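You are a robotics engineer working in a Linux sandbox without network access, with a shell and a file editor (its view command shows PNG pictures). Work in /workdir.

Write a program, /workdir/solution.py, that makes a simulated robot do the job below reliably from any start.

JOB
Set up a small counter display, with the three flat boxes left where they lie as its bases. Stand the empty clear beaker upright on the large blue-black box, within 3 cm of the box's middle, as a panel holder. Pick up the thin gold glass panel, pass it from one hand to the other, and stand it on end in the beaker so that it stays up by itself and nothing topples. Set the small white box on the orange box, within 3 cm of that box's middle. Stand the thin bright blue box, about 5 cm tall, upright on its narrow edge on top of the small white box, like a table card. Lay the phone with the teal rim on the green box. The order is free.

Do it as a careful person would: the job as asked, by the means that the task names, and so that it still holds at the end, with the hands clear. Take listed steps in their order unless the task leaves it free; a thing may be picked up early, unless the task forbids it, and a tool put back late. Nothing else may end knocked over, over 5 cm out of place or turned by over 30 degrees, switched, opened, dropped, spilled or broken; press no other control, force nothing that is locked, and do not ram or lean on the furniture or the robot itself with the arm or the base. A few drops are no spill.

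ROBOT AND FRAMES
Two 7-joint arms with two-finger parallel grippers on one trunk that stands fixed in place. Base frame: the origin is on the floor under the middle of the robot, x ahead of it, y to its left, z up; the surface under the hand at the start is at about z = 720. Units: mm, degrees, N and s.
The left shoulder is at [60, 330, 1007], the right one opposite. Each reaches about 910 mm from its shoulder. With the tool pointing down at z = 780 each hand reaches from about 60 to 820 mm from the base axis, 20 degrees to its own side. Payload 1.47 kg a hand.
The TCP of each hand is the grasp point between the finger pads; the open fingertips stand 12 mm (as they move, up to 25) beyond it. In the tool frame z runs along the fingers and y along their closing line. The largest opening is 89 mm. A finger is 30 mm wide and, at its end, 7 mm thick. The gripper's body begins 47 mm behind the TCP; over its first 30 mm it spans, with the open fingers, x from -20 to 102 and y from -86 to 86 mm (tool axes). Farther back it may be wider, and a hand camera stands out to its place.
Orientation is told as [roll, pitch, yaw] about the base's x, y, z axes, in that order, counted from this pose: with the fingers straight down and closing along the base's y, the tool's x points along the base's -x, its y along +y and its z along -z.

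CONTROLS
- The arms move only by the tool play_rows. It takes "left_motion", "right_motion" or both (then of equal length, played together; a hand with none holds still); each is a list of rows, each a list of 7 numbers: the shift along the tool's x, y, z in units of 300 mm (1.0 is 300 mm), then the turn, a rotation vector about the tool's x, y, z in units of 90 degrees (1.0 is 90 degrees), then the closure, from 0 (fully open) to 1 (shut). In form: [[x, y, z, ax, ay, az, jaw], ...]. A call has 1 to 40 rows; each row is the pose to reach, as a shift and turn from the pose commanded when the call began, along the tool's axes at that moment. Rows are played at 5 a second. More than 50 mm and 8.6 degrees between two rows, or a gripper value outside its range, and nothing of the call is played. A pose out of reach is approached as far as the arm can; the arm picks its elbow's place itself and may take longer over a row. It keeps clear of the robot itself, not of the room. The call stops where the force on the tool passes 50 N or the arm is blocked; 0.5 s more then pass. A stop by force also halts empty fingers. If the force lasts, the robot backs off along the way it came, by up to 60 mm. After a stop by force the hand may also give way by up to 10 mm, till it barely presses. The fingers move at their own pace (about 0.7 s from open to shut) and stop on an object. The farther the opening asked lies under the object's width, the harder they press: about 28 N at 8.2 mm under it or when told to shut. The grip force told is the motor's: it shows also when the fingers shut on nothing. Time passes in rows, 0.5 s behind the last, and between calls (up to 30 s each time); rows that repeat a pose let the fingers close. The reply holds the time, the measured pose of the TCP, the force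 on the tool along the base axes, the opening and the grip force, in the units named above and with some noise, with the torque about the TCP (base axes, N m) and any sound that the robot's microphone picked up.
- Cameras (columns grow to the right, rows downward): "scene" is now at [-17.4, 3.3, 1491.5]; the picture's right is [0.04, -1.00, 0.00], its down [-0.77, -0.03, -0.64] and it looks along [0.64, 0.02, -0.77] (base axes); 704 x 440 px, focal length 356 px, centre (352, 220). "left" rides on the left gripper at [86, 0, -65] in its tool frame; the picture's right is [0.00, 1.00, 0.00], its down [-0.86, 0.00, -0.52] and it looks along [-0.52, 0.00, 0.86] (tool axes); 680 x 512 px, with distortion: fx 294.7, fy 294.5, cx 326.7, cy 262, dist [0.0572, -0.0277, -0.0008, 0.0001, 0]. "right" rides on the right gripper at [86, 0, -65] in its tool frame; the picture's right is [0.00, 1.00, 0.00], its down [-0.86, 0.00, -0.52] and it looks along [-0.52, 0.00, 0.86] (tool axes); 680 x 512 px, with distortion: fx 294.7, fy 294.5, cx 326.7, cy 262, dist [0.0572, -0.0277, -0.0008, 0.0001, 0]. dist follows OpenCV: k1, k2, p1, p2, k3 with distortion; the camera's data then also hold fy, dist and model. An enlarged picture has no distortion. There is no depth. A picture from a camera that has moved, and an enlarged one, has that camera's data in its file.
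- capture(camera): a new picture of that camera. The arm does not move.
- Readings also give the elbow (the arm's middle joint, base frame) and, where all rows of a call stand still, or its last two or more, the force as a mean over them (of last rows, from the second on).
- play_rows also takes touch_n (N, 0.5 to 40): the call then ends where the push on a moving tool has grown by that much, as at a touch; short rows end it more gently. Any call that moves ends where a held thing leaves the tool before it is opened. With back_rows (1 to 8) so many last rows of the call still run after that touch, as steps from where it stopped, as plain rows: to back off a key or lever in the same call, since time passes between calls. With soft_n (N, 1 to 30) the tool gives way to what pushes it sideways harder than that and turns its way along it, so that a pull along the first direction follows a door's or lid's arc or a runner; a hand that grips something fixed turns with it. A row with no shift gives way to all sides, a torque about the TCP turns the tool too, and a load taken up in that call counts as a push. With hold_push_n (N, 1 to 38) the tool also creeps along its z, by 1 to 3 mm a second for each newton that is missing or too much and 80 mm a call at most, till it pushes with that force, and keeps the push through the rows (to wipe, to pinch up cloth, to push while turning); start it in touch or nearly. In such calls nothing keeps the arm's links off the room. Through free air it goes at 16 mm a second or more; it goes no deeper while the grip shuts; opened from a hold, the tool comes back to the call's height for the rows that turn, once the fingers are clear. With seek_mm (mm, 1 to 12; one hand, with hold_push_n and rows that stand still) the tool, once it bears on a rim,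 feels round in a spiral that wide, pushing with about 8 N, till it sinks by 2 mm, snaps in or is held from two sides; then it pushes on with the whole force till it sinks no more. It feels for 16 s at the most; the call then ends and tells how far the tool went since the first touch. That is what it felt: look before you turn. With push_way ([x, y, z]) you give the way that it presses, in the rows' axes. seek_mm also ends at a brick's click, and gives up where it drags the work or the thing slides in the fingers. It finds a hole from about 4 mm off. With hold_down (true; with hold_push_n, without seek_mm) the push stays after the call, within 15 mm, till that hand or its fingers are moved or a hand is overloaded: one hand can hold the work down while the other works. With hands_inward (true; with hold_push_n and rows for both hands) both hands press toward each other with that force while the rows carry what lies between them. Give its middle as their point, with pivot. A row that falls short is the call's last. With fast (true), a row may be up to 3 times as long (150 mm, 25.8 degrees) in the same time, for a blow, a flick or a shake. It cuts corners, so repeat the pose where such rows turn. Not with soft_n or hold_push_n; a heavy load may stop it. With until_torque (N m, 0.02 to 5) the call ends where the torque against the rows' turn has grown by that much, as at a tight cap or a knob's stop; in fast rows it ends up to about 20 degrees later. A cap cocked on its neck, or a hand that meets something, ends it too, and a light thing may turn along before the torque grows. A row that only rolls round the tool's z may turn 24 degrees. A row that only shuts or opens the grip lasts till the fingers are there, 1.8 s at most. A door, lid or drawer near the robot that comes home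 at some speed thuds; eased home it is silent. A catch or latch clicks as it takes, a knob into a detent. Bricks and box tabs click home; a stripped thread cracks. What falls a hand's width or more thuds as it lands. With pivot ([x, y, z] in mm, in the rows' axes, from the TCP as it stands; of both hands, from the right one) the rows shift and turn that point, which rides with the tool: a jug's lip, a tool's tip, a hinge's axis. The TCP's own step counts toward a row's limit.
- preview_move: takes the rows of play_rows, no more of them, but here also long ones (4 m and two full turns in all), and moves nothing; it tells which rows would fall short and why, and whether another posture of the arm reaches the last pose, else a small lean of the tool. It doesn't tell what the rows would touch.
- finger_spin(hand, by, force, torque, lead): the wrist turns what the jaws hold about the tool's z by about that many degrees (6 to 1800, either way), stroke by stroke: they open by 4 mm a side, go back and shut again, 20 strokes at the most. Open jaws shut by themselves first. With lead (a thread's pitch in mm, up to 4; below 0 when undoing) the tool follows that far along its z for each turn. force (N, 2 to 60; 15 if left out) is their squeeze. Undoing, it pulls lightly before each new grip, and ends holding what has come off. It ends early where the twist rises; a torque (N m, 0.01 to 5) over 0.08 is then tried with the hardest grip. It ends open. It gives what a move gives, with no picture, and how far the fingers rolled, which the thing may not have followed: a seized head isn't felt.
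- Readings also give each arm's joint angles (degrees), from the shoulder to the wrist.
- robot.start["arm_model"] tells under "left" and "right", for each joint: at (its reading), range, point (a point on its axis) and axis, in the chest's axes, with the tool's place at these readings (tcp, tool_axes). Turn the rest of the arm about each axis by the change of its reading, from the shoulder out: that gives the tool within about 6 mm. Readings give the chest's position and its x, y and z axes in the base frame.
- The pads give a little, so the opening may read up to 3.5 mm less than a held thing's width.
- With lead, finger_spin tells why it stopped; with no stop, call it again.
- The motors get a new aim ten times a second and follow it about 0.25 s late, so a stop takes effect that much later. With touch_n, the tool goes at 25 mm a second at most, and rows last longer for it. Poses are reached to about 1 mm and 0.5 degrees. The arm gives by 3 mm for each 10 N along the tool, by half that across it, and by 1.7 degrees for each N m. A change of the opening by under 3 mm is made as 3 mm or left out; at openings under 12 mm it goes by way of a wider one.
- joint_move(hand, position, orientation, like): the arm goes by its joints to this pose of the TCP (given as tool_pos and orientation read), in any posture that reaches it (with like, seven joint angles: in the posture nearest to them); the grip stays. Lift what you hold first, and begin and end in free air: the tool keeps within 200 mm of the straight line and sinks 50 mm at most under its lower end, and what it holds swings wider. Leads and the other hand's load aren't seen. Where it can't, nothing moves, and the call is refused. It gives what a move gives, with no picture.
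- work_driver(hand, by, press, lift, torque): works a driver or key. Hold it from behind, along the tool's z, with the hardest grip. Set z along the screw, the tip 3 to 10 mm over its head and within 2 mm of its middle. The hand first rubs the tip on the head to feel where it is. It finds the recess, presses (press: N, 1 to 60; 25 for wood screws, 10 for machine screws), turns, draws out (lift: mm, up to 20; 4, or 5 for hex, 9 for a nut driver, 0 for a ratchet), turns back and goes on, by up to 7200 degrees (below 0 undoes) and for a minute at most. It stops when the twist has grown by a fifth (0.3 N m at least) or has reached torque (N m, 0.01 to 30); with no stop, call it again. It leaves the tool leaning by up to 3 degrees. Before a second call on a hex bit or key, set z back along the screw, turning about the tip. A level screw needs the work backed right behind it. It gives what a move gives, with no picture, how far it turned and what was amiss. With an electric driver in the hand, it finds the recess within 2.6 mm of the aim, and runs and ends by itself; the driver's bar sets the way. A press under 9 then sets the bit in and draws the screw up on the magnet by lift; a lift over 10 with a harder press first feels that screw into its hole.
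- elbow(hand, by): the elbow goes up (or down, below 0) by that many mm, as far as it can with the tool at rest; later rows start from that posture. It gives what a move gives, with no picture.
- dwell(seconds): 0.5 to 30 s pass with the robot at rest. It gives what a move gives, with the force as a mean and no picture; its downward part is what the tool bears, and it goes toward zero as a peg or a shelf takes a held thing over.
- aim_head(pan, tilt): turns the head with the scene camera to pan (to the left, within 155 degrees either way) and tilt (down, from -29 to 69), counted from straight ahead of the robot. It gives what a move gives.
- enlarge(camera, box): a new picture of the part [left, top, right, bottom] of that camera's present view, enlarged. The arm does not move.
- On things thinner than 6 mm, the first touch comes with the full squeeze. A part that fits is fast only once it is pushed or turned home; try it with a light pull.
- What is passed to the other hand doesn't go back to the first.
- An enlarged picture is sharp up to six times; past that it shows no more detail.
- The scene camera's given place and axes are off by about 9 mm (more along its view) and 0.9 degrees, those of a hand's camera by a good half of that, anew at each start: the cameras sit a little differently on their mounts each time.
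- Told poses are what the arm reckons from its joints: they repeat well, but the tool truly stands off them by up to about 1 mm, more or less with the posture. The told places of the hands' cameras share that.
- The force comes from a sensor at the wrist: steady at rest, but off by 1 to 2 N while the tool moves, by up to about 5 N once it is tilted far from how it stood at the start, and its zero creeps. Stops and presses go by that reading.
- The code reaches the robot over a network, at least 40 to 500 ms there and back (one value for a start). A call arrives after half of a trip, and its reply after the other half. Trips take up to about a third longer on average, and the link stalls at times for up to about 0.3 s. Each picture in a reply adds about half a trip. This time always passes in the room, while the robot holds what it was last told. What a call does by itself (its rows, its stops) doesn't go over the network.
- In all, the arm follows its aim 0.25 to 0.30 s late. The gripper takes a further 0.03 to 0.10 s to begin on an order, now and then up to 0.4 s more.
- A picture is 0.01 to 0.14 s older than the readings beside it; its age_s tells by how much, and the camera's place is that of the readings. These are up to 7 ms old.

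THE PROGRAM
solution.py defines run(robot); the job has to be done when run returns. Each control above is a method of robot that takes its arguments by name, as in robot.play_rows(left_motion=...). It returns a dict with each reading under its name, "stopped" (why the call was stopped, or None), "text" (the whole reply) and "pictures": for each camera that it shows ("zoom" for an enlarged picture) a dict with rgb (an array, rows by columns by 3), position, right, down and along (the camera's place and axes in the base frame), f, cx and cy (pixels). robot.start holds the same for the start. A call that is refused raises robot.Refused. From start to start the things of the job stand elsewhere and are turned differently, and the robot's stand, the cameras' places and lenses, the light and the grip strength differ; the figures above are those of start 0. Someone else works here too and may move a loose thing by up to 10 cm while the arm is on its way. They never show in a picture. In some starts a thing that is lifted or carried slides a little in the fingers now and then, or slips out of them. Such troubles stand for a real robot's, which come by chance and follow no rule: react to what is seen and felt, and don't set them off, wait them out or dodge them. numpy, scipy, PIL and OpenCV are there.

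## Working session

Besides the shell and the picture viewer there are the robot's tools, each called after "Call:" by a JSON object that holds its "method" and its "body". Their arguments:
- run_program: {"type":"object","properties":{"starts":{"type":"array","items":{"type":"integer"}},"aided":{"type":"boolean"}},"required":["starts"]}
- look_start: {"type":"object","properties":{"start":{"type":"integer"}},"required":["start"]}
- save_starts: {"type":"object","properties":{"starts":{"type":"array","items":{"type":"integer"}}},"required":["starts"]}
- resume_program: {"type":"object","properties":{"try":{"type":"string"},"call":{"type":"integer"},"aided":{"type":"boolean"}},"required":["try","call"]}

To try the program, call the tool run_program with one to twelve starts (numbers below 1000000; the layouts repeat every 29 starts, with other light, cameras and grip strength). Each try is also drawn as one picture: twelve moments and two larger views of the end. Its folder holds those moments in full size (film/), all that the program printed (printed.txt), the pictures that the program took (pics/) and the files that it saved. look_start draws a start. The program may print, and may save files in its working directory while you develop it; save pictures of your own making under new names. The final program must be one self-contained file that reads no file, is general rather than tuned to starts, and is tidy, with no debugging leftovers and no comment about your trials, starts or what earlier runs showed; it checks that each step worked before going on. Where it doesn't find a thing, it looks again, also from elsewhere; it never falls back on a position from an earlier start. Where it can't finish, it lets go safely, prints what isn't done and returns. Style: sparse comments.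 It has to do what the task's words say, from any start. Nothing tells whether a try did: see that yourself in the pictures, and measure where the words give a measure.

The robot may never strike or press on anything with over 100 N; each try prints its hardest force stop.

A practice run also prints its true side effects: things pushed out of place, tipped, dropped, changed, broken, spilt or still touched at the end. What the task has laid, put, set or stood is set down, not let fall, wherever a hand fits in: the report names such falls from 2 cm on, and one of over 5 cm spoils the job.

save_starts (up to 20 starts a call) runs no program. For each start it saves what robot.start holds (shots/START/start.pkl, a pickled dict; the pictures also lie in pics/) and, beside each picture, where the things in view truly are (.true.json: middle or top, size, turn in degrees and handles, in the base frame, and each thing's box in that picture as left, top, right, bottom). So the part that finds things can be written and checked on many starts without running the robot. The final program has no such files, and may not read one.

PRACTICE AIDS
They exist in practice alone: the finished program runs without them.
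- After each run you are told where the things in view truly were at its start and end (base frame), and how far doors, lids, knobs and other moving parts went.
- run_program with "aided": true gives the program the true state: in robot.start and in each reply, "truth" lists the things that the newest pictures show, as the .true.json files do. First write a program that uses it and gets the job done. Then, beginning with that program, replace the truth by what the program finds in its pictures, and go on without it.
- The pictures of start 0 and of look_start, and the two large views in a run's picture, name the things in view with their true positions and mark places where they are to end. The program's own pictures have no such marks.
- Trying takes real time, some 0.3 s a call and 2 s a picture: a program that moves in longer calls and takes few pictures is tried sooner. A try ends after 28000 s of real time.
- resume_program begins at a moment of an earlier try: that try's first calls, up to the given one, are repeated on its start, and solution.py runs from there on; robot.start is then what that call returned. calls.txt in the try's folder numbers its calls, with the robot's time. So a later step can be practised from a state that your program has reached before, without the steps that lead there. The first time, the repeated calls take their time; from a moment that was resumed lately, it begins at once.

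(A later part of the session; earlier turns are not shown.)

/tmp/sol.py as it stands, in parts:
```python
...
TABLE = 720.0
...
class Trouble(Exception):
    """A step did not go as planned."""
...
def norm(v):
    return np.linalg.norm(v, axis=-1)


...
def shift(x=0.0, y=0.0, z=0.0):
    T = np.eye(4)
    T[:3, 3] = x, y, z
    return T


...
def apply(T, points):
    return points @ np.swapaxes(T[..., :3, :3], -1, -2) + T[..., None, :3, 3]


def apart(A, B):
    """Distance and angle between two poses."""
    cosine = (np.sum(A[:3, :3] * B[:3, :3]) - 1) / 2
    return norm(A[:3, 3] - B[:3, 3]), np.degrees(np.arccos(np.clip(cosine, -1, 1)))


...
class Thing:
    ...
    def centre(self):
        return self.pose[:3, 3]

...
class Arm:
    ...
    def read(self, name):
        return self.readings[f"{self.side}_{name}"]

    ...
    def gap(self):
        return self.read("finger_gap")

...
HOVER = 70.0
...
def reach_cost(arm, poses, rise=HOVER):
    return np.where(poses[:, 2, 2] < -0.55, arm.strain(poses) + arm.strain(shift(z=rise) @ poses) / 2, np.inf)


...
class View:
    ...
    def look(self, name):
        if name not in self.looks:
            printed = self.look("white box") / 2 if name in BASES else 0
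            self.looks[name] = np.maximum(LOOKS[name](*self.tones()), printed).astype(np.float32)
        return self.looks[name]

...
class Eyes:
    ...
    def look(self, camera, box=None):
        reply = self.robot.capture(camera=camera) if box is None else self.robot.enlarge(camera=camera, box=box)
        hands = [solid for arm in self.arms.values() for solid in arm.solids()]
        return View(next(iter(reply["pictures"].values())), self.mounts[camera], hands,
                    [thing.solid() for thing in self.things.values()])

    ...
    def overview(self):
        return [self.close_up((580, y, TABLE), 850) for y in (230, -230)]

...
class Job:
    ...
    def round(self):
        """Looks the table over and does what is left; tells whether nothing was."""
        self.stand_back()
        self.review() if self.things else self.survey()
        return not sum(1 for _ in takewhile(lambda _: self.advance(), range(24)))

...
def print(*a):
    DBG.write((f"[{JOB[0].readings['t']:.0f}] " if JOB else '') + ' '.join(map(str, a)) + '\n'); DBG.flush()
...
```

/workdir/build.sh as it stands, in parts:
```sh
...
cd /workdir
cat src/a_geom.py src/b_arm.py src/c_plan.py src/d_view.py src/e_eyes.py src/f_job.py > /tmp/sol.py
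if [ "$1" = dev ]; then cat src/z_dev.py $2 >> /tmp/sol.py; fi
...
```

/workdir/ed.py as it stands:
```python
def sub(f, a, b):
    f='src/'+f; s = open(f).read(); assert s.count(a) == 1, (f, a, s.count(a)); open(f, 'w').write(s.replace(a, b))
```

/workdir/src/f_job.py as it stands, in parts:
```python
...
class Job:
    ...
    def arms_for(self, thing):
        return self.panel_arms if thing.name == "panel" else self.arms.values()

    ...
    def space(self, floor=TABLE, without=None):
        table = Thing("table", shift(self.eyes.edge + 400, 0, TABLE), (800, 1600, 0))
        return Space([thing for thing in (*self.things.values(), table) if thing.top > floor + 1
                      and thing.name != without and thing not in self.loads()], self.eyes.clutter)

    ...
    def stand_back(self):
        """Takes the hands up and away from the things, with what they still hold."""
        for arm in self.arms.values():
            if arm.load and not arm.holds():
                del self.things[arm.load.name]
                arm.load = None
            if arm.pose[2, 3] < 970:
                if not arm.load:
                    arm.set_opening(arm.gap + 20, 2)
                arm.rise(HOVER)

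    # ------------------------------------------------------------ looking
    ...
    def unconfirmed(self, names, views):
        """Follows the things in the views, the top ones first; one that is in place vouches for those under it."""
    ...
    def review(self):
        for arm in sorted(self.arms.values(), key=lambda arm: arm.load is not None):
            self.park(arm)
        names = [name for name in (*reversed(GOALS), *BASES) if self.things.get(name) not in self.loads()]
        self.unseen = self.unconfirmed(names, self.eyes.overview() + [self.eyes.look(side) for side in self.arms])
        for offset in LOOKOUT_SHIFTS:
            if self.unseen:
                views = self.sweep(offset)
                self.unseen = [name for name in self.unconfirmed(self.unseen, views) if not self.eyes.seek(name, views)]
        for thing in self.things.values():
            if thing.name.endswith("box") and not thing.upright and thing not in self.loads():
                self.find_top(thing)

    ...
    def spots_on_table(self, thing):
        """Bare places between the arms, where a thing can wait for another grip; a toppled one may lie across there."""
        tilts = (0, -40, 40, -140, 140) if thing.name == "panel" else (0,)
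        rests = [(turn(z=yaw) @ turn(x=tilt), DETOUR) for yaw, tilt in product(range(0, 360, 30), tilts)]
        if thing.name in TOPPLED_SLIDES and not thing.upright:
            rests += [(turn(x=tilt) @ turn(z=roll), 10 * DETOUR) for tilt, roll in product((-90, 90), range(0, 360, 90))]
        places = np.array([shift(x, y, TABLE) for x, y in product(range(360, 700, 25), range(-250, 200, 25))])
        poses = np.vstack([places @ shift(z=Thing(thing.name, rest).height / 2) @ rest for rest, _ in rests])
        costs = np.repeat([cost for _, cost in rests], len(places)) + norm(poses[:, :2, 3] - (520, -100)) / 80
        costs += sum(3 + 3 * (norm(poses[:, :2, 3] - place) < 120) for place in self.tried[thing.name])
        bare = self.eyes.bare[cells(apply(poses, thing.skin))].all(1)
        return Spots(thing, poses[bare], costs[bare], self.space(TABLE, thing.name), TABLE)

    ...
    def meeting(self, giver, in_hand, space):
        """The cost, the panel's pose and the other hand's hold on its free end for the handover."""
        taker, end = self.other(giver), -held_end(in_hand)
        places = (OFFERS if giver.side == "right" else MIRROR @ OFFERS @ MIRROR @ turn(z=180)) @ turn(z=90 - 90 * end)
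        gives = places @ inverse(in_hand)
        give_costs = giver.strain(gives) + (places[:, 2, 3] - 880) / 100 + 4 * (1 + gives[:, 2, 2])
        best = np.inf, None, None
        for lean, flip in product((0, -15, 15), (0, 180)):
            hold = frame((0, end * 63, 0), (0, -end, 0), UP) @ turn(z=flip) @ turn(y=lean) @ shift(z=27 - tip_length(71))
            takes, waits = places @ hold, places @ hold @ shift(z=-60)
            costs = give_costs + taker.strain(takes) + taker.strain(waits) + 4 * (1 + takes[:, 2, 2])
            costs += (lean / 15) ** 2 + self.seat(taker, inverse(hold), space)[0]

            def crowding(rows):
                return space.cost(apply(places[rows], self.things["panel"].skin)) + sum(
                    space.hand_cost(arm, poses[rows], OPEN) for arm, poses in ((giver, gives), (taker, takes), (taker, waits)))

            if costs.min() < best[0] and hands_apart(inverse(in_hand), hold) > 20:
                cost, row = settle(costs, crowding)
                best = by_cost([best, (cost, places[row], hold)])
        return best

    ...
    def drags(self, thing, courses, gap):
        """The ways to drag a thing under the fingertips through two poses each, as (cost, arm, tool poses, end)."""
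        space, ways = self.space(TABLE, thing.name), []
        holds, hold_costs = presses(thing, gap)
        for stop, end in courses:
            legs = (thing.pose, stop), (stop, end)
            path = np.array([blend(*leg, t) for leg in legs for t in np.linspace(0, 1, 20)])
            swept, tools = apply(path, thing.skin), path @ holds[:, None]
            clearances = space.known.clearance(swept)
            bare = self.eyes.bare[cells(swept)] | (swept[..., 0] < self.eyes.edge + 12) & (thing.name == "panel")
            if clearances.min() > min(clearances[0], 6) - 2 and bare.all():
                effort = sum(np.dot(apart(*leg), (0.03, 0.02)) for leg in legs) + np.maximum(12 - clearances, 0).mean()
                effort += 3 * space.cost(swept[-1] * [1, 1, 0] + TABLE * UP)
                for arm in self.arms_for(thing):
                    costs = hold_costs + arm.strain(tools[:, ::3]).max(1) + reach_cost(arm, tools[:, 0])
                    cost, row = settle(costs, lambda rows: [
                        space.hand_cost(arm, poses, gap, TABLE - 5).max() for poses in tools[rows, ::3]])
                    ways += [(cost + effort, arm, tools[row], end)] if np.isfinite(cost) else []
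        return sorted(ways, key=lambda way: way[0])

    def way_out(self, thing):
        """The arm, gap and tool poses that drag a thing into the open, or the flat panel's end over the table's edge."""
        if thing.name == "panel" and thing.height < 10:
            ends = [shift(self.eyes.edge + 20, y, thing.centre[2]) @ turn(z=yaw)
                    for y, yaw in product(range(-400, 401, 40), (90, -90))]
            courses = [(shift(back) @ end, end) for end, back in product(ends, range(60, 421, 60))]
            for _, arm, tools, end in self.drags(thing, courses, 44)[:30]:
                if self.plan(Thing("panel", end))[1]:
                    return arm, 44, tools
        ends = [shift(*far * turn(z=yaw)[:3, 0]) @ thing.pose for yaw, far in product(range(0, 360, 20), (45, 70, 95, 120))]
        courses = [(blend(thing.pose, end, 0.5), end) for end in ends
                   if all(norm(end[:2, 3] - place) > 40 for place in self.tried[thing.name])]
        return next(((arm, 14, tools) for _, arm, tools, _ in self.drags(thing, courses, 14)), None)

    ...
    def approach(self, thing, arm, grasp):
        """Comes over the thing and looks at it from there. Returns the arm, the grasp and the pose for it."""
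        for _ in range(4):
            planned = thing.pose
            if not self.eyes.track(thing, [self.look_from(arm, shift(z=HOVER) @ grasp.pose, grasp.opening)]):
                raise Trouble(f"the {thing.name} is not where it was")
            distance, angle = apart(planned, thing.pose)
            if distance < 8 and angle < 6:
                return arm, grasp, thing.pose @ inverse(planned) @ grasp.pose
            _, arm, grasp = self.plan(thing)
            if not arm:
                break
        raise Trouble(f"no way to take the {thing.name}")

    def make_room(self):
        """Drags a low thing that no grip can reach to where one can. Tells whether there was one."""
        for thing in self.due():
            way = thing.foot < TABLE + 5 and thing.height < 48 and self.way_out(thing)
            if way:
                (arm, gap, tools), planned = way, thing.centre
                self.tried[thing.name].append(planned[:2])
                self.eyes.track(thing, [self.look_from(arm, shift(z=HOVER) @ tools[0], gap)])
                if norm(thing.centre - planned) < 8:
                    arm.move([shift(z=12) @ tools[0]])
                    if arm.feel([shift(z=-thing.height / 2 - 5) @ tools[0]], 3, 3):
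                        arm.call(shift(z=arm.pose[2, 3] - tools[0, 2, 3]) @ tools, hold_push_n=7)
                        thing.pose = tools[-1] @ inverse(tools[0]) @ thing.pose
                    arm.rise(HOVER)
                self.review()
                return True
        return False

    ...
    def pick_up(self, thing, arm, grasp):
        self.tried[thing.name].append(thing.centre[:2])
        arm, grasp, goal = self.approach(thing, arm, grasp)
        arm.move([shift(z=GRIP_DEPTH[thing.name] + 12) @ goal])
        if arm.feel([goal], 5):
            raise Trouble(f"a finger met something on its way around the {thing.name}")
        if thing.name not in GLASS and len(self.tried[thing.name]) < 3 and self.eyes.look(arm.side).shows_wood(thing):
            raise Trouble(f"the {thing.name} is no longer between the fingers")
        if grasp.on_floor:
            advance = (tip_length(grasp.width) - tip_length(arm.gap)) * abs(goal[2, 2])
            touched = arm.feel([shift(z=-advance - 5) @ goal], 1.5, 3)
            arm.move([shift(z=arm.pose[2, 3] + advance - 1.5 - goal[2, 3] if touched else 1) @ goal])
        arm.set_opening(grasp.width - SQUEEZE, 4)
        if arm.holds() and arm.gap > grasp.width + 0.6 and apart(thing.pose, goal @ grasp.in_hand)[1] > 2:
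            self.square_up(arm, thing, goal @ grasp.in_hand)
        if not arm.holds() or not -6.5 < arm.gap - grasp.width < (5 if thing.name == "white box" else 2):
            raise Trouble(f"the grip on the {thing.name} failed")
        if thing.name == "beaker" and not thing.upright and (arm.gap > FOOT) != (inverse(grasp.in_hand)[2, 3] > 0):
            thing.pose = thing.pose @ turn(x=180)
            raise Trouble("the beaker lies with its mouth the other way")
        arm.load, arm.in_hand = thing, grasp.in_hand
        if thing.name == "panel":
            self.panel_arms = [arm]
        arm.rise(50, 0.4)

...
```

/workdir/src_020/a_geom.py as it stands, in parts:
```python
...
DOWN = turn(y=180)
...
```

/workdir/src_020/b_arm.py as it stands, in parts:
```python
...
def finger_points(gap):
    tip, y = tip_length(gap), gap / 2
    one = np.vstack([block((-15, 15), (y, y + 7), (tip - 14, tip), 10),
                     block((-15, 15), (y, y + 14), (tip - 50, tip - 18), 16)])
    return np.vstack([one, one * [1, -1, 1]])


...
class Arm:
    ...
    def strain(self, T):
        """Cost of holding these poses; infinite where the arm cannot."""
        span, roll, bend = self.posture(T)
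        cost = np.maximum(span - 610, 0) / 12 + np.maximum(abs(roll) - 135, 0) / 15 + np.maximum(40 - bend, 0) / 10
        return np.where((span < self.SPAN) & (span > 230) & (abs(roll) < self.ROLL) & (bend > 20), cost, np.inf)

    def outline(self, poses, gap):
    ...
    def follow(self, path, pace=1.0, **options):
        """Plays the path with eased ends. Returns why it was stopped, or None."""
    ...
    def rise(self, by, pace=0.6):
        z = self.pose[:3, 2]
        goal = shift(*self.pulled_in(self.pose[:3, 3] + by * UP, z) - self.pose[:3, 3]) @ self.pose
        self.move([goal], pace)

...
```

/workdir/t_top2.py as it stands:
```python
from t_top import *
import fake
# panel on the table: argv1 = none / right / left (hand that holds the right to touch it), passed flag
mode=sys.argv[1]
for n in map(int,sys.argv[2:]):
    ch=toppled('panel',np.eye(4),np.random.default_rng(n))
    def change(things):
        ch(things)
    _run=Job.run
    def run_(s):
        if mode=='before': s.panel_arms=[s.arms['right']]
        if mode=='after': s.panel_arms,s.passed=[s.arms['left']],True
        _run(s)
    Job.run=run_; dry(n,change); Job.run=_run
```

```bash
cd /workdir; for n in 21 17; do echo "=== $n"; sed -n '/DROP/,$p' runs/020_start$n/dbg.txt | grep -v "< travel\|elbow\|joint_move\|< track True \(phone\|blue\|beaker\|white\|dark\|orange\|green\)" | cut -c1-210 | head -60; done
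```

```text
=== 21
[298] DROP panel [541.3, -148.2, 999.1] yaw 169 tilt 45 ERR [1.3, -1.2, 120.1]
[298]     SOUND heard: thud
[300]     !! left [533.6, -35.8, 1037.6] [-13.2, 15.5, 47.2] gap 88.8 grip 0.0 F [0.1, -0.2, -0.1] span 538 J [20, 15, 14, 91, 15, 64, -104] 
[300]     !! right [360.1, -499.5, 1049.7] [0.2, -0.4, 90.0] gap 88.8 grip 0.1 F [0.1, 0.0, 0.0] span 397 J [-11, -27, -15, 128, -7, 79, 67] 
[300] Setback: the panel slipped out of the left hand
[300]  > review (call 134 pic 34) 
[308]       truth panel ([599.0, -67.0, 721.0], -111.0, 180) [719.0, 722.0]
[308]   > sweep (call 140 pic 38) 
[317]       truth cotton bud pot ([684.0, -46.0, 768.0], 90.0, 0) [720.0, 815.0]
[364]   < sweep ['panel'] 
[364]   < seek True panel [599.2, -67.7, 721.0] yaw -22 tilt 0 ERR [0.2, -0.7, 0.0] cpu 2.5
[364]  < review [] cpu 5.0
[364]  < plan panel cost inf None 
[364]    < plan panel cost 5.3 left 
[364]   < way_out panel ('left', 44, array([ 324., -160.,  721.]), (np.float64(303.25204262745865), np.float64(68.2826459403224))) cpu 7.0
[382]   < track True panel [599.3, -67.1, 721.0] yaw -22 tilt 0 ERR [0.3, -0.1, 0.0] share [0.07, 0.29, 0.08, 1.0] 
[386]   < feel True left [586.8, -100.3, 745.6] [-0.2, 0.1, 60.0] gap 43.6 grip 0.0 F [-0.4, 0.1, 1.2] span 604 J [26, 60, 22, 66, -23, 58, -70] stopped in row 7 (left hand): the force on the tool changed by as
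[395]   > rise (call 171 pic 49) left [290.0, -161.5, 744.4] [0.0, -0.3, -8.2] gap 44.0 grip 0.3 F [1.2, -0.6, 6.7] span 466 J [29, 41, 39, 109, -38, 43, -98] 
[397]   > review (call 172 pic 49) 
[409]       truth panel ([324.0, -158.0, 720.0], -180.0, 179) [718.0, 723.0]
[409]    < track True panel [323.8, -160.2, 721.0] yaw -90 tilt 0 ERR [-0.2, -2.2, 1.0] share [0.03, 0.21, 0.15, 0.93] 
[409]   < review [] cpu 1.5
[409]  < plan panel cost 5.3 left 
[409]  > pick_up (call 179 pic 53) panel left own 4.5 lean 38
[416]     !! left [267.2, -160.2, 877.6] [8.7, 37.0, -165.9] gap 88.8 grip 0.1 F [-0.3, -0.2, 0.1] span 421 J [-38, -36, 111, 122, -7, 36, 96] 
[416]     !! right [359.3, -499.4, 1050.6] [0.0, 0.2, 89.8] gap 88.8 grip 0.1 F [0.3, -0.2, -0.2] span 395 J [-30, -26, 0, 128, 0, 78, 61] 
[416] Setback: the left arm stopped: it fell short
[418]  < set_opening left 89 gap 88.8 grip 0.1 F [-0.3, -0.2, 0.2] 
[419]  > review (call 182 pic 53) 
[424]   < track True panel [323.8, -160.2, 721.0] yaw -90 tilt 0 ERR [-0.2, -2.2, 1.0] share [0.08, 0.18, 0.09, 0.92] 
[424]  < review [] 
[424]  < plan panel cost 5.3 left 
[424]  > pick_up (call 187 pic 57) panel left own 4.5 lean 38
[432]     !! left [267.5, -157.9, 876.0] [8.4, 36.7, -166.1] gap 88.4 grip 0.1 F [-0.6, -0.3, 0.2] span 420 J [30, 25, 55, 117, -68, 65, 134] 
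[432]     !! right [359.4, -499.2, 1050.5] [0.0, 0.2, 89.8] gap 88.8 grip 0.1 F [0.4, -0.1, -0.2] span 395 J [-30, -26, 0, 128, 0, 78, 61] 
[432] Setback: the left arm stopped: it fell short
[433]  < set_opening left 89 gap 88.4 grip 0.0 F [-0.6, -0.2, 0.4] 
[435]  > review (call 190 pic 57) 
[441]   < track True panel [323.8, -160.2, 721.0] yaw -90 tilt 0 ERR [-0.2, -2.2, 1.0] share [0.09, 0.17, 0.11, 0.94] 
[441]  < review [] 
[441]  < plan panel cost 5.3 left 
[441]  > pick_up (call 196 pic 61) panel left own 4.5 lean 38
[448]     !! left [268.8, -159.7, 875.6] [8.5, 36.9, -165.9] gap 88.4 grip 0.0 F [-0.6, -0.2, 0.0] span 422 J [-39, -36, 112, 122, -7, 36, 96] 
[448]     !! right [359.3, -499.3, 1050.5] [0.0, 0.2, 89.8] gap 88.8 grip 0.0 F [0.4, -0.2, -0.1] span 395 J [-30, -26, 0, 128, 0, 78, 61] 
[448] Setback: the left arm stopped: it fell short
[449]  < set_opening left 89 gap 88.4 grip 0.0 F [-0.4, -0.1, -0.2] 
[451]  > review (call 199 pic 61) 
[457]   < track True panel [323.8, -160.2, 721.0] yaw -90 tilt 0 ERR [-0.2, -2.2, 1.0] share [0.09, 0.17, 0.11, 0.93] 
[457]  < review [] 
[457]  < plan panel cost 5.3 left 
[457]  > pick_up (call 204 pic 65) panel left own 4.5 lean 38
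[464]     !! left [268.1, -157.5, 875.2] [8.6, 36.7, -166.3] gap 88.4 grip 0.1 F [-0.5, -0.1, -0.1] span 418 J [29, 25, 56, 118, -69, 65, 134] 
[464]     !! right [359.4, -499.2, 1050.5] [0.0, 0.2, 89.8] gap 88.8 grip 0.1 F [0.4, -0.2, 0.0] span 395 J [-30, -26, 0, 128, 0, 78, 61] 
[464] Setback: the left arm stopped: it fell short
[465]  < set_opening left 89 gap 88.4 grip 0.1 F [-0.3, 0.0, -0.1] 
[467]  > review (call 207 pic 65) 
[474]   < track True panel [323.8, -160.2, 721.0] yaw -90 tilt 0 ERR [-0.2, -2.2, 1.0] share [0.07, 0.16, 0.14, 0.94] 
[474]  < review [] 
[474]  < plan panel cost 5.3 left 
[474]  > pick_up (call 213 pic 69) panel left own 4.5 lean 38
=== 17
[241] DROP panel [713.3, -67.1, 877.7] yaw -6 tilt 7 ERR [-66.7, -17.1, 61.7]
[243]     !! left [360.9, 500.4, 1049.9] [-0.2, -0.3, -90.1] gap 88.8 grip 0.1 F [-0.2, -0.1, 0.1] span 397 J [-22, -26, -6, 128, -2, 78, 63] 
[243]     !! right [636.3, -141.5, 871.3] [1.2, -49.8, 82.7] gap 88.4 grip 0.1 F [0.2, 0.0, -0.1] span 482 J [-23, 34, 33, 104, 45, 47, 68] 
[243] Setback: the panel slipped out of the right hand
[244]  < set_opening right 89 gap 88.4 grip 0.1 F [0.2, -0.1, -0.2] 
[246]  > review (call 113 pic 26) 
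[249]       truth panel ([661.0, -48.0, 721.0], 84.0, 180) [719.0, 722.0]
[249]   > sweep (call 118 pic 30) 
[314]   < sweep ['panel'] 
[314]   < seek True panel [660.5, -47.3, 722.6] yaw -6 tilt 2 ERR [-0.5, 0.7, 1.6] cpu 2.8
[314]  < review [] cpu 5.5
[314]  < plan panel cost inf None 
[314]    < plan panel cost 4.5 right 
[314]   < way_out panel ('right', 44, array([ 416., -160.,  723.]), (np.float64(268.92198243415834), np.float64(84.05827140521829))) cpu 1.6
[329]   < track True panel [660.3, -47.4, 722.6] yaw -6 tilt 2 ERR [-0.7, 0.6, 1.6] share [0.2, 0.21, 0.22, 0.77] 
[334]   < feel True right [661.0, -47.2, 745.9] [-0.2, 0.1, -30.2] gap 44.4 grip 0.3 F [0.1, -0.1, 0.3] span 589 J [12, 56, 20, 72, -20, 56, -114] stopped in row 7 (right hand): the force on the tool changed by
[342]   > rise (call 150 pic 41) right [418.3, -159.4, 744.4] [2.0, -1.5, -113.8] gap 44.8 grip 1.1 F [1.9, -0.2, 5.6] span 321 J [21, 14, 5, 144, -10, 22, -32] 
[344]   > review (call 151 pic 41) 
[350]       truth panel ([435.0, -163.0, 720.0], 11.0, 180) [719.0, 721.0]
[350]       truth phone ([528.0, -257.0, 746.0], -95.0, 0) [742.0, 750.0]
[350]       truth green box ([528.0, -257.0, 731.0], 85.0, 0) [720.0, 742.0]
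[350]    < track True panel [433.1, -162.7, 722.6] yaw -80 tilt 0 ERR [-1.9, 0.3, 2.6] share [0.95, 0.94, 0.95, 0.8] 
[350]   < review [] cpu 1.5
[350]  < plan panel cost inf None 
[350]    < plan panel cost 4.4 right 
[350]   < way_out panel ('right', 44, array([ 416., -120.,  723.]), (np.float64(44.358176469275854), np.float64(10.476955199086158))) cpu 1.6
[358]   < track True panel [436.9, -161.7, 722.6] yaw -79 tilt 0 ERR [1.9, 1.3, 2.6] share [0.31, 0.38, 0.39, 0.79] 
[363]   < feel True right [443.3, -162.6, 749.2] [-0.1, -25.0, -179.9] gap 43.6 grip 0.4 F [0.0, -0.5, 0.3] span 446 J [6, 29, 14, 116, 2, 59, 19] stopped in row 7 (right hand): the force on the tool changed by
[372]   > rise (call 161 pic 46) right [427.3, -121.7, 748.4] [0.3, -24.6, 169.2] gap 44.0 grip 0.5 F [1.4, -0.2, 3.7] span 435 J [9, 28, 15, 119, 8, 54, 29] 
[372]     SOUND heard: thud
[373]   > review (call 162 pic 46) 
[377]       truth panel ([16.0, -365.0, 1.0], -179.0, 0) [0.0, 2.0]
[377]    < track False panel [419.9, -119.7, 722.6] yaw -89 tilt 0 ERR [403.9, 245.3, 721.6] share [0.12, 0.24, 0.2, 0.05] 
[377]    > sweep (call 167 pic 50) 
[437]    < sweep ['panel'] 
[437]    < track False panel [419.9, -119.7, 722.6] yaw -89 tilt 0 ERR [403.9, 245.3, 721.6] share [0.13, 0.17, 0.12, 0.06] 
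[437]    < seek False panel [419.9, -119.7, 722.6] yaw -89 tilt 0 ERR [403.9, 245.3, 721.6] cpu 2.5
[437]    > sweep (call 192 pic 60) 
[494]    < sweep ['panel'] 
[494]    < track False panel [419.9, -119.7, 722.6] yaw -89 tilt 0 ERR [403.9, 245.3, 721.6] share [0.06, 0.14, 0.43, 0.01] 
[494]    < seek False panel [419.9, -119.7, 722.6] yaw -89 tilt 0 ERR [403.9, 245.3, 721.6] cpu 1.7
[494]   < review ['panel'] cpu 9.5
[494]  < plan panel cost 5.4 right 
[494]  > pick_up (call 216 pic 70) panel right own 1.7 lean 10
[501]   < track False panel [419.9, -119.7, 722.6] yaw -89 tilt 0 ERR [403.9, 245.3, 721.6] share [0.06, 0.03, 0.03, 0.11] 
[501]     !! left [360.9, 499.7, 1049.9] [-0.2, 0.0, -90.1] gap 88.8 grip 0.0 F [-0.2, 0.2, 0.0] span 396 J [-30, -26, 0, 128, 0, 78, 60] 
[501]     !! right [363.6, -119.2, 792.0] [-0.2, -9.9, -179.5] gap 88.4 grip 0.1 F [0.1, -0.9, -0.1] span 332 J [8, 6, 24, 142, 4, 41, 28] 
[501] Setback: the panel is not where it was
[503]  < set_opening right 89 gap 88.4 grip 0.1 F [0.3, -0.2, -0.1] 
[505]  > review (call 220 pic 71) 
[509]   < track False panel [419.9, -119.7, 722.6] yaw -89 tilt 0 ERR [403.9, 245.3, 721.6] share [0.12, 0.23, 0.2, 0.07] 
[509]   > sweep (call 225 pic 75) 
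[572]   < sweep ['panel'] 
[572]   < track False panel [419.9, -119.7, 722.6] yaw -89 tilt 0 ERR [403.9, 245.3, 721.6] share [0.08, 0.22, 0.23, 0.07] 
[572]   < seek False panel [419.9, -119.7, 722.6] yaw -89 tilt 0 ERR [403.9, 245.3, 721.6] cpu 2.1
[572]   > sweep (call 251 pic 85) 
[629]   < sweep ['panel'] 
[629]   < track False panel [419.9, -119.7, 722.6] yaw -89 tilt 0 ERR [403.9, 245.3, 721.6] share [0.08, 0.12, 0.1, 0.02] 
[629]   < seek False panel [419.9, -119.7, 722.6] yaw -89 tilt 0 ERR [403.9, 245.3, 721.6] cpu 1.9
[629]  < review ['panel'] cpu 8.4
```

```bash
cd /workdir; sed -n '/^\[334\]/,$p' runs/020_start23/dbg.txt | grep -v "< travel\|elbow\|joint_move\|< track True \(phone\|blue\|beaker\|white\|dark\|orange\|green\)\|!! left" | cut -c1-200 | head -24; for n in 0 15 3 9; do echo "=== $n"; sed -n '/DROP/,$p' runs/020_start$n/dbg.txt | grep  "way_out\|> rise\|truth panel\|pick_up\|Setback\|feel\|set_opening" | cut -c1-200 | head -14; done
```

```text
[334]   < feel True right [235.7, -204.9, 730.4] [6.2, -19.9, -177.5] gap 88.7 grip 0.1 F [-1.6, 0.8, 0.5] span 231 J [24, 2, 8, 162, 7, 36, 23] stopped in row 7 (right hand): the force on the tool ch
[334]     !! right [235.7, -204.9, 730.4] [6.2, -19.9, -177.5] gap 88.7 grip 0.1 F [-1.6, 0.8, 0.5] span 231 J [24, 2, 8, 162, 7, 36, 23] stopped in row 7 (right hand): the force on the tool changed b
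[334] Setback: a finger met something on its way around the panel
[335]  < set_opening right 89 gap 88.7 grip 0.0 F [-0.7, 0.5, 0.0] 
[337]  > review (call 157 pic 46) 
[341]   < track True panel [284.8, -201.8, 721.0] yaw -86 tilt 0 ERR [0.8, -0.8, 0.0] share [0.26, 0.24, 0.15, 0.82] 
[341]  < review [] cpu 1.9
[341]  < plan panel cost 14.2 right 
[341]  > pick_up (call 162 pic 50) panel right own 5.3 lean 21
[348]   < track True panel [286.2, -200.2, 721.0] yaw -85 tilt 0 ERR [2.2, 0.8, 0.0] share [0.9, 0.9, 0.9, 0.89] 
[352]   < feel True right [235.3, -204.7, 729.6] [6.5, -19.8, -177.4] gap 88.7 grip 0.0 F [-1.2, 0.8, 0.3] span 231 J [23, 3, 9, 162, 6, 36, 23] stopped in row 7 (right hand): the force on the tool ch
[352]     !! right [235.3, -204.7, 729.6] [6.5, -19.8, -177.4] gap 88.7 grip 0.0 F [-1.2, 0.8, 0.3] span 231 J [23, 3, 9, 162, 6, 36, 23] stopped in row 7 (right hand): the force on the tool changed b
[352] Setback: a finger met something on its way around the panel
[354]  < set_opening right 89 gap 88.7 grip 0.0 F [-0.6, 0.7, 0.0] 
[355]  > review (call 168 pic 51) 
[359]   < track True panel [284.8, -201.9, 721.0] yaw -86 tilt 0 ERR [0.8, -0.9, 0.0] share [0.24, 0.22, 0.11, 0.8] 
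[359]  < review [] cpu 1.7
[359]  < plan panel cost 14.2 right 
[359]  > pick_up (call 173 pic 55) panel right own 5.3 lean 21
[366]   < track True panel [286.0, -200.2, 721.0] yaw -85 tilt 0 ERR [2.0, 0.8, 0.0] share [0.9, 0.89, 0.89, 0.89] 
[370]   < feel True right [236.2, -204.8, 731.3] [6.4, -19.5, -177.5] gap 88.7 grip 0.1 F [-0.5, 0.6, 0.0] span 230 J [22, 2, 10, 162, 6, 36, 23] stopped in row 6 (right hand): the force on the tool c
[370]     !! right [236.2, -204.8, 731.3] [6.4, -19.5, -177.5] gap 88.7 grip 0.1 F [-0.5, 0.6, 0.0] span 230 J [22, 2, 10, 162, 6, 36, 23] stopped in row 6 (right hand): the force on the tool changed 
[370] Setback: a finger met something on its way around the panel
[371]  < set_opening right 89 gap 88.7 grip 0.0 F [-0.5, 0.2, -0.6] 
=== 0
[179]   < set_opening right 89 gap 88.7 grip 0.0 F [0.0, 0.3, 0.2] 
[179] Setback: injected drop
[180]  < set_opening right 89 gap 88.7 grip 0.1 F [0.0, 0.4, 0.1] 
[186]       truth panel ([553.0, -112.0, 721.0], -155.0, 0) [720.0, 722.0]
[247]  > pick_up (call 119 pic 36) phone right own 3.9 lean 30
[259]   < feel False right [724.2, 67.2, 743.3] [0.1, 29.9, 167.9] gap 88.7 grip 0.1 F [-0.4, 0.7, 0.7] span 621 J [28, 70, 14, 53, -50, 46, 76]  
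[261]   < feel True right [723.9, 67.2, 739.0] [-0.1, 29.9, 167.7] gap 88.7 grip 0.5 F [-0.6, 0.7, 0.8] span 621 J [28, 70, 14, 53, -50, 45, 76] stopped in row 7 (right hand): the force on the tool ch
[264]   < set_opening right 62 gap 71.6 grip 26.7 F [-2.0, -0.6, 3.0] 
[268] Setback: the phone slipped out of the right hand
[270]  < set_opening right 82 gap 82.2 grip 0.1 F [-0.6, 0.3, 0.5] 
[333]  > pick_up (call 161 pic 52) phone right own 2.6 lean 30
[345]   < feel False right [707.8, 75.7, 742.8] [-0.1, 29.8, 166.2] gap 88.7 grip 0.0 F [-0.8, 0.4, 0.1] span 616 J [28, 68, 18, 56, -55, 47, 81]  
[347]   < feel True right [707.8, 76.0, 738.8] [-0.1, 29.8, 166.2] gap 88.7 grip 0.4 F [-0.6, 0.3, 0.7] span 616 J [28, 69, 17, 56, -55, 47, 81] stopped in row 5 (right hand): the force on the tool ch
[351]   < set_opening right 62 gap 71.3 grip 27.1 F [-1.3, 0.5, 3.2] 
=== 15
[233] Setback: the panel slipped out of the right hand
[234]  < set_opening right 89 gap 88.3 grip 0.0 F [0.3, -0.1, 0.1] 
[239]       truth panel ([650.0, -84.0, 721.0], 77.0, 0) [720.0, 722.0]
[294]   < way_out panel ('right', 44, array([ 416., -160.,  721.]), (np.float64(245.2920024841069), np.float64(77.07530460894424))) cpu 1.6
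[308]   < feel True right [649.5, -85.0, 745.1] [-0.1, 0.3, -120.0] gap 44.4 grip 0.0 F [-0.1, 0.0, -0.2] span 562 J [9, 50, 18, 83, -18, 50, -27] stopped in row 7 (right hand): the force on the tool 
[316]   > rise (call 152 pic 41) right [419.0, -158.7, 744.5] [0.2, 0.3, 162.7] gap 44.4 grip 0.3 F [2.0, -0.5, 6.3] span 322 J [20, 14, 5, 144, -4, 22, 46] 
[318] Setback: the right arm stopped: it fell short
[320]  < set_opening right 64 gap 64.3 grip 0.0 F [-0.2, 0.0, -0.2] 
[324]       truth panel ([417.0, -160.0, 721.0], 1.0, 0) [720.0, 722.0]
[324]  > pick_up (call 160 pic 45) panel right own 0.7 lean 10
[334]   < feel False right [366.2, -161.2, 718.6] [0.0, -10.0, -179.5] gap 88.8 grip 0.0 F [0.5, 0.0, -0.3] span 315 J [23, 16, 4, 146, 7, 28, 20]  
[337]   < set_opening right 62 gap 70.8 grip 27.0 F [0.2, 0.0, -0.1] 
[350]       truth panel ([540.0, -75.0, 880.0], 91.0, 45) [827.0, 934.0]
[354]   < feel False left [539.9, -36.1, 920.2] [-0.3, 44.7, 90.4] gap 88.8 grip 0.1 F [-0.7, -0.2, -0.9] span 447 J [19, 18, 9, 112, 59, 43, -105]  
=== 3
[247] Setback: the panel slipped out of the right hand
[248]  < set_opening right 89 gap 88.8 grip 0.0 F [0.2, -0.2, -0.1] 
[255]       truth panel ([523.0, -121.0, 721.0], 93.0, 180) [719.0, 722.0]
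[317]   < way_out panel ('right', 44, array([ 276., -160.,  721.]), (np.float64(235.6573599199705), np.float64(92.87094510276975))) cpu 2.0
[335]   < feel True right [516.9, -112.2, 748.5] [0.0, -25.2, -60.1] gap 44.5 grip 0.0 F [-0.3, 0.0, 0.1] span 434 J [18, 31, 17, 116, -49, 47, -49] stopped in row 7 (right hand): the force on the too
[344]   > rise (call 157 pic 46) right [287.7, -157.0, 748.2] [0.1, -24.7, -152.8] gap 43.9 grip 0.1 F [1.4, 0.1, 4.8] span 319 J [16, 12, 19, 145, -1, 49, 8] 
[350]       truth panel ([281.0, -169.0, 720.0], 4.0, 180) [719.0, 721.0]
[350]  > pick_up (call 163 pic 50) panel right own 3.3 lean 20
[367]   < feel False right [222.5, -172.6, 720.0] [-3.2, 20.1, 2.7] gap 88.8 grip 0.1 F [0.1, 0.2, -0.2] span 233 J [49, 6, -9, 161, 19, 33, -162]  
[369]   < set_opening right 62 gap 70.9 grip 25.5 F [0.0, -0.2, 0.4] 
[388]       truth panel ([540.0, -147.0, 881.0], 90.0, 135) [827.0, 934.0]
[393]   < feel False left [540.1, -108.7, 919.5] [0.8, 44.8, 90.5] gap 88.8 grip 0.1 F [-0.6, -0.5, 0.3] span 483 J [22, 26, 14, 103, 54, 38, -96]  
[396]   < set_opening left 62 gap 70.9 grip 26.2 F [-0.4, 0.1, 0.3] 
[397]   < set_opening right 89 gap 88.8 grip 0.0 F [0.1, 0.0, -0.2] 
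=== 9
[287] Setback: the panel slipped out of the left hand
[295]       truth panel ([525.0, -137.0, 721.0], 14.0, 0) [720.0, 722.0]
[358]   < way_out panel ('left', 44, array([ 416., -160.,  721.]), (np.float64(111.78341953113234), np.float64(13.892644960420979))) cpu 1.8
[378]   < feel True left [525.7, -138.7, 745.3] [-0.1, 0.2, 30.0] gap 43.7 grip 0.0 F [0.4, -0.2, 0.9] span 585 J [30, 56, 22, 74, -22, 55, -93] stopped in row 7 (left hand): the force on the tool cha
[386]   > rise (call 166 pic 45) left [418.2, -161.3, 745.1] [-0.1, -0.1, 15.9] gap 44.1 grip 0.5 F [2.4, -0.2, 6.3] span 532 J [32, 47, 26, 92, -26, 47, -94] 
[388] Setback: the left arm stopped: it fell short
[390]  < set_opening left 64 gap 63.6 grip 0.0 F [0.5, -0.2, 0.1] 
[401]       truth panel ([416.0, -157.0, 721.0], 0.0, 0) [720.0, 722.0]
[401]  > pick_up (call 175 pic 49) panel left own 4.5 lean 38
[417]   < feel False left [358.4, -157.1, 720.0] [0.5, 38.2, -179.4] gap 88.9 grip 0.0 F [0.5, -0.5, 0.4] span 445 J [-84, -44, 148, 114, -45, 20, 116]  
[419]   < set_opening left 62 gap 71.0 grip 27.3 F [0.5, -0.5, 0.7] 
[427]       truth panel ([562.0, 40.0, 970.0], 133.0, 90) [895.0, 1045.0]
[427]       truth panel ([562.0, 39.0, 970.0], 124.0, 90) [896.0, 1045.0]
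[437]   < feel False left [563.9, 40.9, 977.2] [-0.5, -52.4, -124.8] gap 71.0 grip 27.6 F [0.5, 0.4, 0.1] span 574 J [-146, -41, 144, 74, 65, 106, 52]  
```

```bash
cd /workdir; cat > t_trunk.py <<'E'
import re,glob,numpy as np
exec(open('src/a_geom.py').read())
P=[]
for f in glob.glob('runs/0[12]*/dbg.txt'):
    for l in open(f):
        m=re.search(r'(<|!!) ?\w* ?(?:True |False )?(left|right) (\[.*?\]) (\[.*?\]) gap.*span (\d+) J (\[.*?\])',l)
        if m:
            p,o=eval(m[3]),eval(m[4]); R=Rotation.from_euler('xyz',o,degrees=True).as_matrix()@DOWN[:3,:3]
            c=np.array(p)-247*R[:,2]; P.append((np.hypot(*c[:2]),m[1],m[2],c.round().tolist(),m[5],m[6],f[5:-8]))
P.sort(key=lambda p:p[0]); seen=set()
for p in P:
    if (p[-1],p[1]) not in seen and len(seen)<22: seen.add((p[-1],p[1])); print(round(p[0]),*p[1:])
E
python3 t_trunk.py
```

```text
195 !! left [118.0, -156.0, 1071.0] 418 [29, 25, 56, 118, -69, 65, 134] 020_start21
258 !! left [231.0, -115.0, 1196.0] 467 [46, 3, 24, 110, -26, 103, -14] 017_start3
258 < left [206.0, -157.0, 914.0] 445 [-84, -44, 148, 114, -45, 20, 116] 020_start9
308 < left [301.0, 66.0, 1236.0] 362 [26, -24, 19, 136, 8, 67, -135] 013_start3
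318 < left [313.0, 58.0, 1159.0] 332 [27, -16, 20, 142, 6, 54, -126] 016_start119
318 < left [312.0, 65.0, 1272.0] 392 [31, -23, 14, 129, 5, 73, 41] 020_start3
319 < left [312.0, 64.0, 1097.0] 304 [44, -9, 3, 148, 0, 41, 31] 017_start3
326 < left [320.0, -63.0, 1013.0] 397 [44, 19, 8, 122, -77, 53, -50] 017_start12
329 < left [329.0, -15.0, 1168.0] 396 [40, -3, 12, 128, 1, 55, 72] 016_start139
330 < left [330.0, -16.0, 1132.0] 383 [24, 0, 28, 131, 0, 48, -120] 020_start23
331 < left [331.0, -18.0, 1092.0] 375 [24, 6, 28, 133, -4, 42, -117] 019_start23
359 < left [358.0, 17.0, 1284.0] 452 [13, -10, 30, 115, 5, 74, 53] 015_start21
359 < left [359.0, 18.0, 1133.0] 378 [22, -1, 25, 132, 0, 49, -123] 020_start21
361 !! right [317.0, -172.0, 957.0] 232 [22, 4, 11, 162, 6, 35, 24] 020_start23
370 < left [305.0, -210.0, 986.0] 517 [55, 40, 11, 93, -59, 68, 130] 019_start8
379 < left [341.0, 165.0, 995.0] 251 [-3, 1, 24, 151, -79, 42, -42] 018_start8
380 < left [310.0, -219.0, 914.0] 534 [67, 49, -5, 88, -64, 71, 33] 018_start9
380 !! left [310.0, -219.0, 914.0] 534 [67, 49, -5, 88, -64, 71, 33] 018_start9
400 < left [380.0, -125.0, 980.0] 493 [58, 39, -13, 97, -83, 32, 31] 019_start12
400 !! left [380.0, -125.0, 980.0] 493 [58, 39, -13, 97, -83, 32, 31] 019_start12
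401 < left [381.0, -125.0, 981.0] 493 [58, 39, -12, 97, -82, 32, 30] 020_start12
401 !! left [382.0, -124.0, 981.0] 493 [58, 39, -13, 97, -82, 32, 30] 020_start12
```

```bash
cd /workdir; export OMP_NUM_THREADS=1 OPENBLAS_NUM_THREADS=1; python3 - <<'E'
from ed import sub
sub('b_arm.py','''        cost = np.maximum(span - 610, 0) / 12 + np.maximum(abs(roll) - 135, 0) / 15 + np.maximum(40 - bend, 0) / 10
        return np.where((span < self.SPAN) & (span > 230) & (abs(roll) < self.ROLL) & (bend > 20), cost, np.inf)
''','''        from_trunk = norm((T[..., :3, 3] - self.TOOL * T[..., :3, 2])[..., :2])
        cost = np.maximum(span - 610, 0) / 12 + np.maximum(abs(roll) - 135, 0) / 15
        cost += np.maximum(40 - bend, 0) / 10 + np.maximum(300 - from_trunk, 0) / 10
        possible = (span < self.SPAN) & (span > 230) & (abs(roll) < self.ROLL) & (bend > 20) & (from_trunk > 250)
        return np.where(possible, cost, np.inf)
''')
sub('f_job.py','shift(self.eyes.edge + 400, 0, TABLE), (800, 1600, 0))','shift(self.eyes.edge + 392, 0, TABLE), (800, 1600, 0))')
sub('f_job.py','''        self.unseen = self.unconfirmed(names, self.eyes.overview() + [self.eyes.look(side) for side in self.arms])
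''','''        missing = self.unconfirmed(names, self.eyes.overview() + [self.eyes.look(side) for side in self.arms])
        self.unseen = [name for name in names if name in missing + self.unseen]
''')
sub('f_job.py','''                raise Trouble(f"the {thing.name} is not where it was")
''','''                self.unseen.append(thing.name)
                raise Trouble(f"the {thing.name} is not where it was")
''')
sub('f_job.py','''        costs += sum(3 + 3 * (norm(poses[:, :2, 3] - place) < 120) for place in self.tried[thing.name])''',
'''        costs += sum(3 + 3 * (norm(poses[:, :2, 3] - tool[:2, 3]) < 120) for tool in self.tried[thing.name])''')
sub('f_job.py','''        best = np.inf, None, None
        for arm in self.arms_for(thing):
            weighed''','''        for grasp, tool in product(candidates, self.tried[thing.name]):
            grasp.cost += 6 * np.less(apart(grasp.pose, tool), (8, 5)).all()
        best = np.inf, None, None
        for arm in self.arms_for(thing):
            weighed''')
sub('f_job.py','''                    costs = hold_costs + arm.strain(tools[:, ::3]).max(1) + reach_cost(arm, tools[:, 0])
''','''                    costs = np.where(borne, hold_costs, np.inf) + arm.strain(tools[:, ::3]).max(1) + reach_cost(arm, tools[:, 0])
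''')
sub('f_job.py','''                effort += 3 * space.cost''','''                borne = apply(tools[:, -1], finger_points(gap))[..., 0].min(1) > self.eyes.edge + 15
                effort += 3 * space.cost''')
sub('f_job.py','shift(self.eyes.edge + 20, y, thing.centre[2])','shift(self.eyes.edge + 24, y, thing.centre[2])')
sub('f_job.py','product(ends, range(60, 421, 60))','product(ends, range(0, 421, 60))')
sub('f_job.py','norm(end[:2, 3] - place) > 40 for place in','norm((end - tool)[:2, 3]) > 40 for tool in')
sub('f_job.py','self.tried[thing.name].append(planned[:2])','self.tried[thing.name].append(tools[0])')
sub('f_job.py','''                    arm.rise(HOVER)
                self.review()''','''                    arm.follow([shift(z=HOVER) @ arm.pose], 0.6)
                self.review()''')
sub('f_job.py','self.tried[thing.name].append(thing.centre[:2])','self.tried[thing.name].append(grasp.pose)')
E
grep -n "tried" src/f_job.py | cut -c1-170
(timeout 560 python3 t_top2.py before $(seq 0 13) > o1.txt 2>&1 &) ; timeout 560 python3 t_top2.py after $(seq 14 28) > o2.txt 2>&1; sleep 3; cat o1.txt o2.txt | sed 's/| \(beak\|phone\|white\|blue\)[^|[]*//g' | cut -c1-200
```

```text
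19:        self.things, self.unseen, self.tried = self.eyes.things, [], {name: [] for name in GOALS}
188:        costs += sum(3 + 3 * (norm(poses[:, :2, 3] - tool[:2, 3]) < 120) for tool in self.tried[thing.name])
238:        for grasp, tool in product(candidates, self.tried[thing.name]):
281:                   if all(norm((end - tool)[:2, 3]) > 40 for tool in self.tried[thing.name])]
291:            if ready and name in self.things and not self.done(name) and len(self.tried[name]) < MOST_TRIES:
302:        return min(reversed(hard), key=lambda step: len(self.tried[step[0].name]), default=None)
327:                self.tried[thing.name].append(tools[0])
349:        self.tried[thing.name].append(grasp.pose)
354:        if thing.name not in GLASS and len(self.tried[thing.name]) < 3 and self.eyes.look(arm.side).shows_wood(thing):
  at [621. -43.] 0 [panel inf] | drag r [625.  -8.]>[ 409. -200.] | panel r 10.8 (2.3)  t 256 cpu 5
  at [578.  11.] 1 [panel inf] | drag r [606.  -9.]>[409. -80.] | panel r 10.5 (2.3)  t 255 cpu 5
  at [661.  13.] 2 [panel inf] | drag r [635.  36.]>[459. -80.] | panel r 10.5 (2.3)  t 247 cpu 5
  at [545.   3.] 3 [panel inf] | drag r [536.  46.]>[ 318. -116.] | panel r 10.0 (2.3)  t 251 cpu 6
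  at [595. -48.] 4 [panel inf] | drag r [598. -13.]>[ 409. -160.] | panel r 10.7 (2.3)  t 271 cpu 5
  at [671. -29.] 5 [panel inf] | drag r [658.   3.]>[ 459. -160.] | panel r 10.5 (2.3)  t 257 cpu 5
  at [728. -68.] 6 [panel inf] | drag r [754. -92.]>[458. -10.] | panel r 9.9 (1.5)  t 254 cpu 5
  at [690.   1.] 7 [panel inf] | drag r [666. -24.]>[ 459. -160.] | panel r 10.5 (2.3)  t 262 cpu 5
  at [646. -70.] 8 [phone 13] [phone 13] [phone 13] [panel inf] [panel inf] | drag r [ 657. -103.]>[459. -80.] | panel r 10.5 (2.3)  t 251 cpu 6
  at [678. -90.] 9 [panel inf] | drag r [665. -58.]>[ 459. -120.] | panel r 10.5 (2.3)  t 257 cpu 5
  at [ 627. -161.] 10 [panel inf] | drag r [ 637. -128.]>[ 459. -240.] | panel r 10.7 (2.3)  t 256 cpu 5
  at [579.  33.] 11 [panel inf] | drag r [613.  41.]>[409. -80.] | panel r 10.5 (2.3)  t 239 cpu 5
  at [631.  24.] Not done: the panel is not in its place at the beaker.
12 [panel inf] | drag r [631.  24.]>[619.  93.] [panel inf] | drag r [610.  98.]>[644.  69.] [panel inf] | drag r [653.  53.]>[661.  98.] [panel inf] | drag r [661.  98.]>[627. 127.] [panel inf] | dra
  at [693.  44.] 13 [panel inf] | drag r [676.   3.]>[ 469. -402.] | panel r 10.5 (2.3)  t 234 cpu 5
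  at [508.  26.] Not done: the panel is not in its place at the beaker.
14 [panel inf] | drag l [508.  26.]>[553.  26.] [panel inf] | drag l [554.  26.]>[588.  55.] [panel inf] | drag l [588.  55.]>[622.  84.] [panel inf] | drag l [622.  84.]>[657. 113.] [panel inf] | dra
  at [656. -46.] Not done: the panel is not in its place at the beaker.
15 [panel inf] | drag l [646. -13.]>[623. -52.] [panel inf] | drag l [623. -52.]>[601. -91.] [panel inf] | drag l [ 601. -130.]>[ 636. -101.] [panel inf] | drag l [ 636. -101.]>[658. -62.] [panel inf]
  at [622.  68.] 16 [panel inf] | drag l [622.  68.]>[664.  84.] [panel inf] | drag l [699.  88.]>[ 457. -230.] [panel 15] | panel l 14.8 (5.9)  t 244 cpu 10
  at [688. -76.] Not done: the panel is not in its place at the beaker.
17 [panel inf] | drag l [665. -39.]>[657. -84.] [panel inf] | drag l [ 670. -120.]>[ 635. -149.] [panel inf] | drag l [ 622. -112.]>[ 630. -157.] [panel inf] | drag l [ 620. -167.]>[ 654. -138.] [pane
  at [597. -53.] 18 [510, -150, 724] [panel inf] | drag l [597. -53.]>[605.  -8.] [panel inf] | drag l [605.  -8.]>[640.  21.] [panel inf] | drag l [640.  21.]>[597.  36.] [panel inf] | drag l [585.  
  at [ 730. -127.] Not done: the panel is not in its place at the beaker.
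19 [panel inf] | drag l [ 686. -116.]>[ 652. -145.] [panel inf] | drag l [ 652. -145.]>[ 617. -174.] [panel inf] | drag l [ 617. -174.]>[ 583. -203.] [panel inf] | drag l [ 583. -203.]>[ 548. -232.] [
  at [684. -54.] Not done: the panel is not in its place at the beaker.
20 [panel inf] | drag l [675. -60.]>[653. -98.] [panel inf] | drag l [662. -83.]>[ 639. -122.] [panel inf] | drag l [ 640. -122.]>[ 632. -166.] [panel inf] | drag l [ 621. -176.]>[ 663. -161.] [panel 
  at [526. -61.] Not done: the panel is not in its place at the beaker.
21 [panel inf] | drag l [526. -61.]>[568. -76.] [panel inf] | drag l [568. -76.]>[ 534. -105.] [panel inf] | drag l [ 534. -105.]>[ 511. -144.] [panel inf] | drag l [ 511. -144.]>[ 556. -144.] [panel 
  at [727. -41.] Not done: the panel is not in its place at the beaker.
22 [panel inf] [panel inf] t 164 cpu 9
  at [471. -55.] 23 [panel inf] | drag l [470. -55.]>[505. -26.] [panel inf] | drag l [505. -26.]>[539.   3.] [panel inf] | drag l [540.   3.]>[574.  32.] [panel inf] | drag l [551.  58.]>[ 309. -320.
  at [584.  21.] Not done: the panel is not in its place at the beaker.
24 [phone 21] [phone 21] [phone 21] [panel inf] [panel inf] | drag l [584.  21.]>[561. -18.] [panel inf] | drag l [561. -18.]>[539. -57.] [panel inf] | drag l [539. -57.]>[581. -73.] [panel inf] | dra
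  at [496.   0.] Not done: the panel is not in its place at the beaker.
25 [panel inf] | drag l [496.   0.]>[539. -15.] [panel inf] | drag l [539. -15.]>[573. -44.] [panel inf] | drag l [573. -44.]>[539. -73.] [panel inf] | drag l [539. -73.]>[ 573. -102.] [panel inf] | d
  at [641.  -8.] 26 [panel inf] | drag l [676.   6.]>[ 460. -230.] [panel 15] | panel l 14.8 (5.9)  t 216 cpu 9
```

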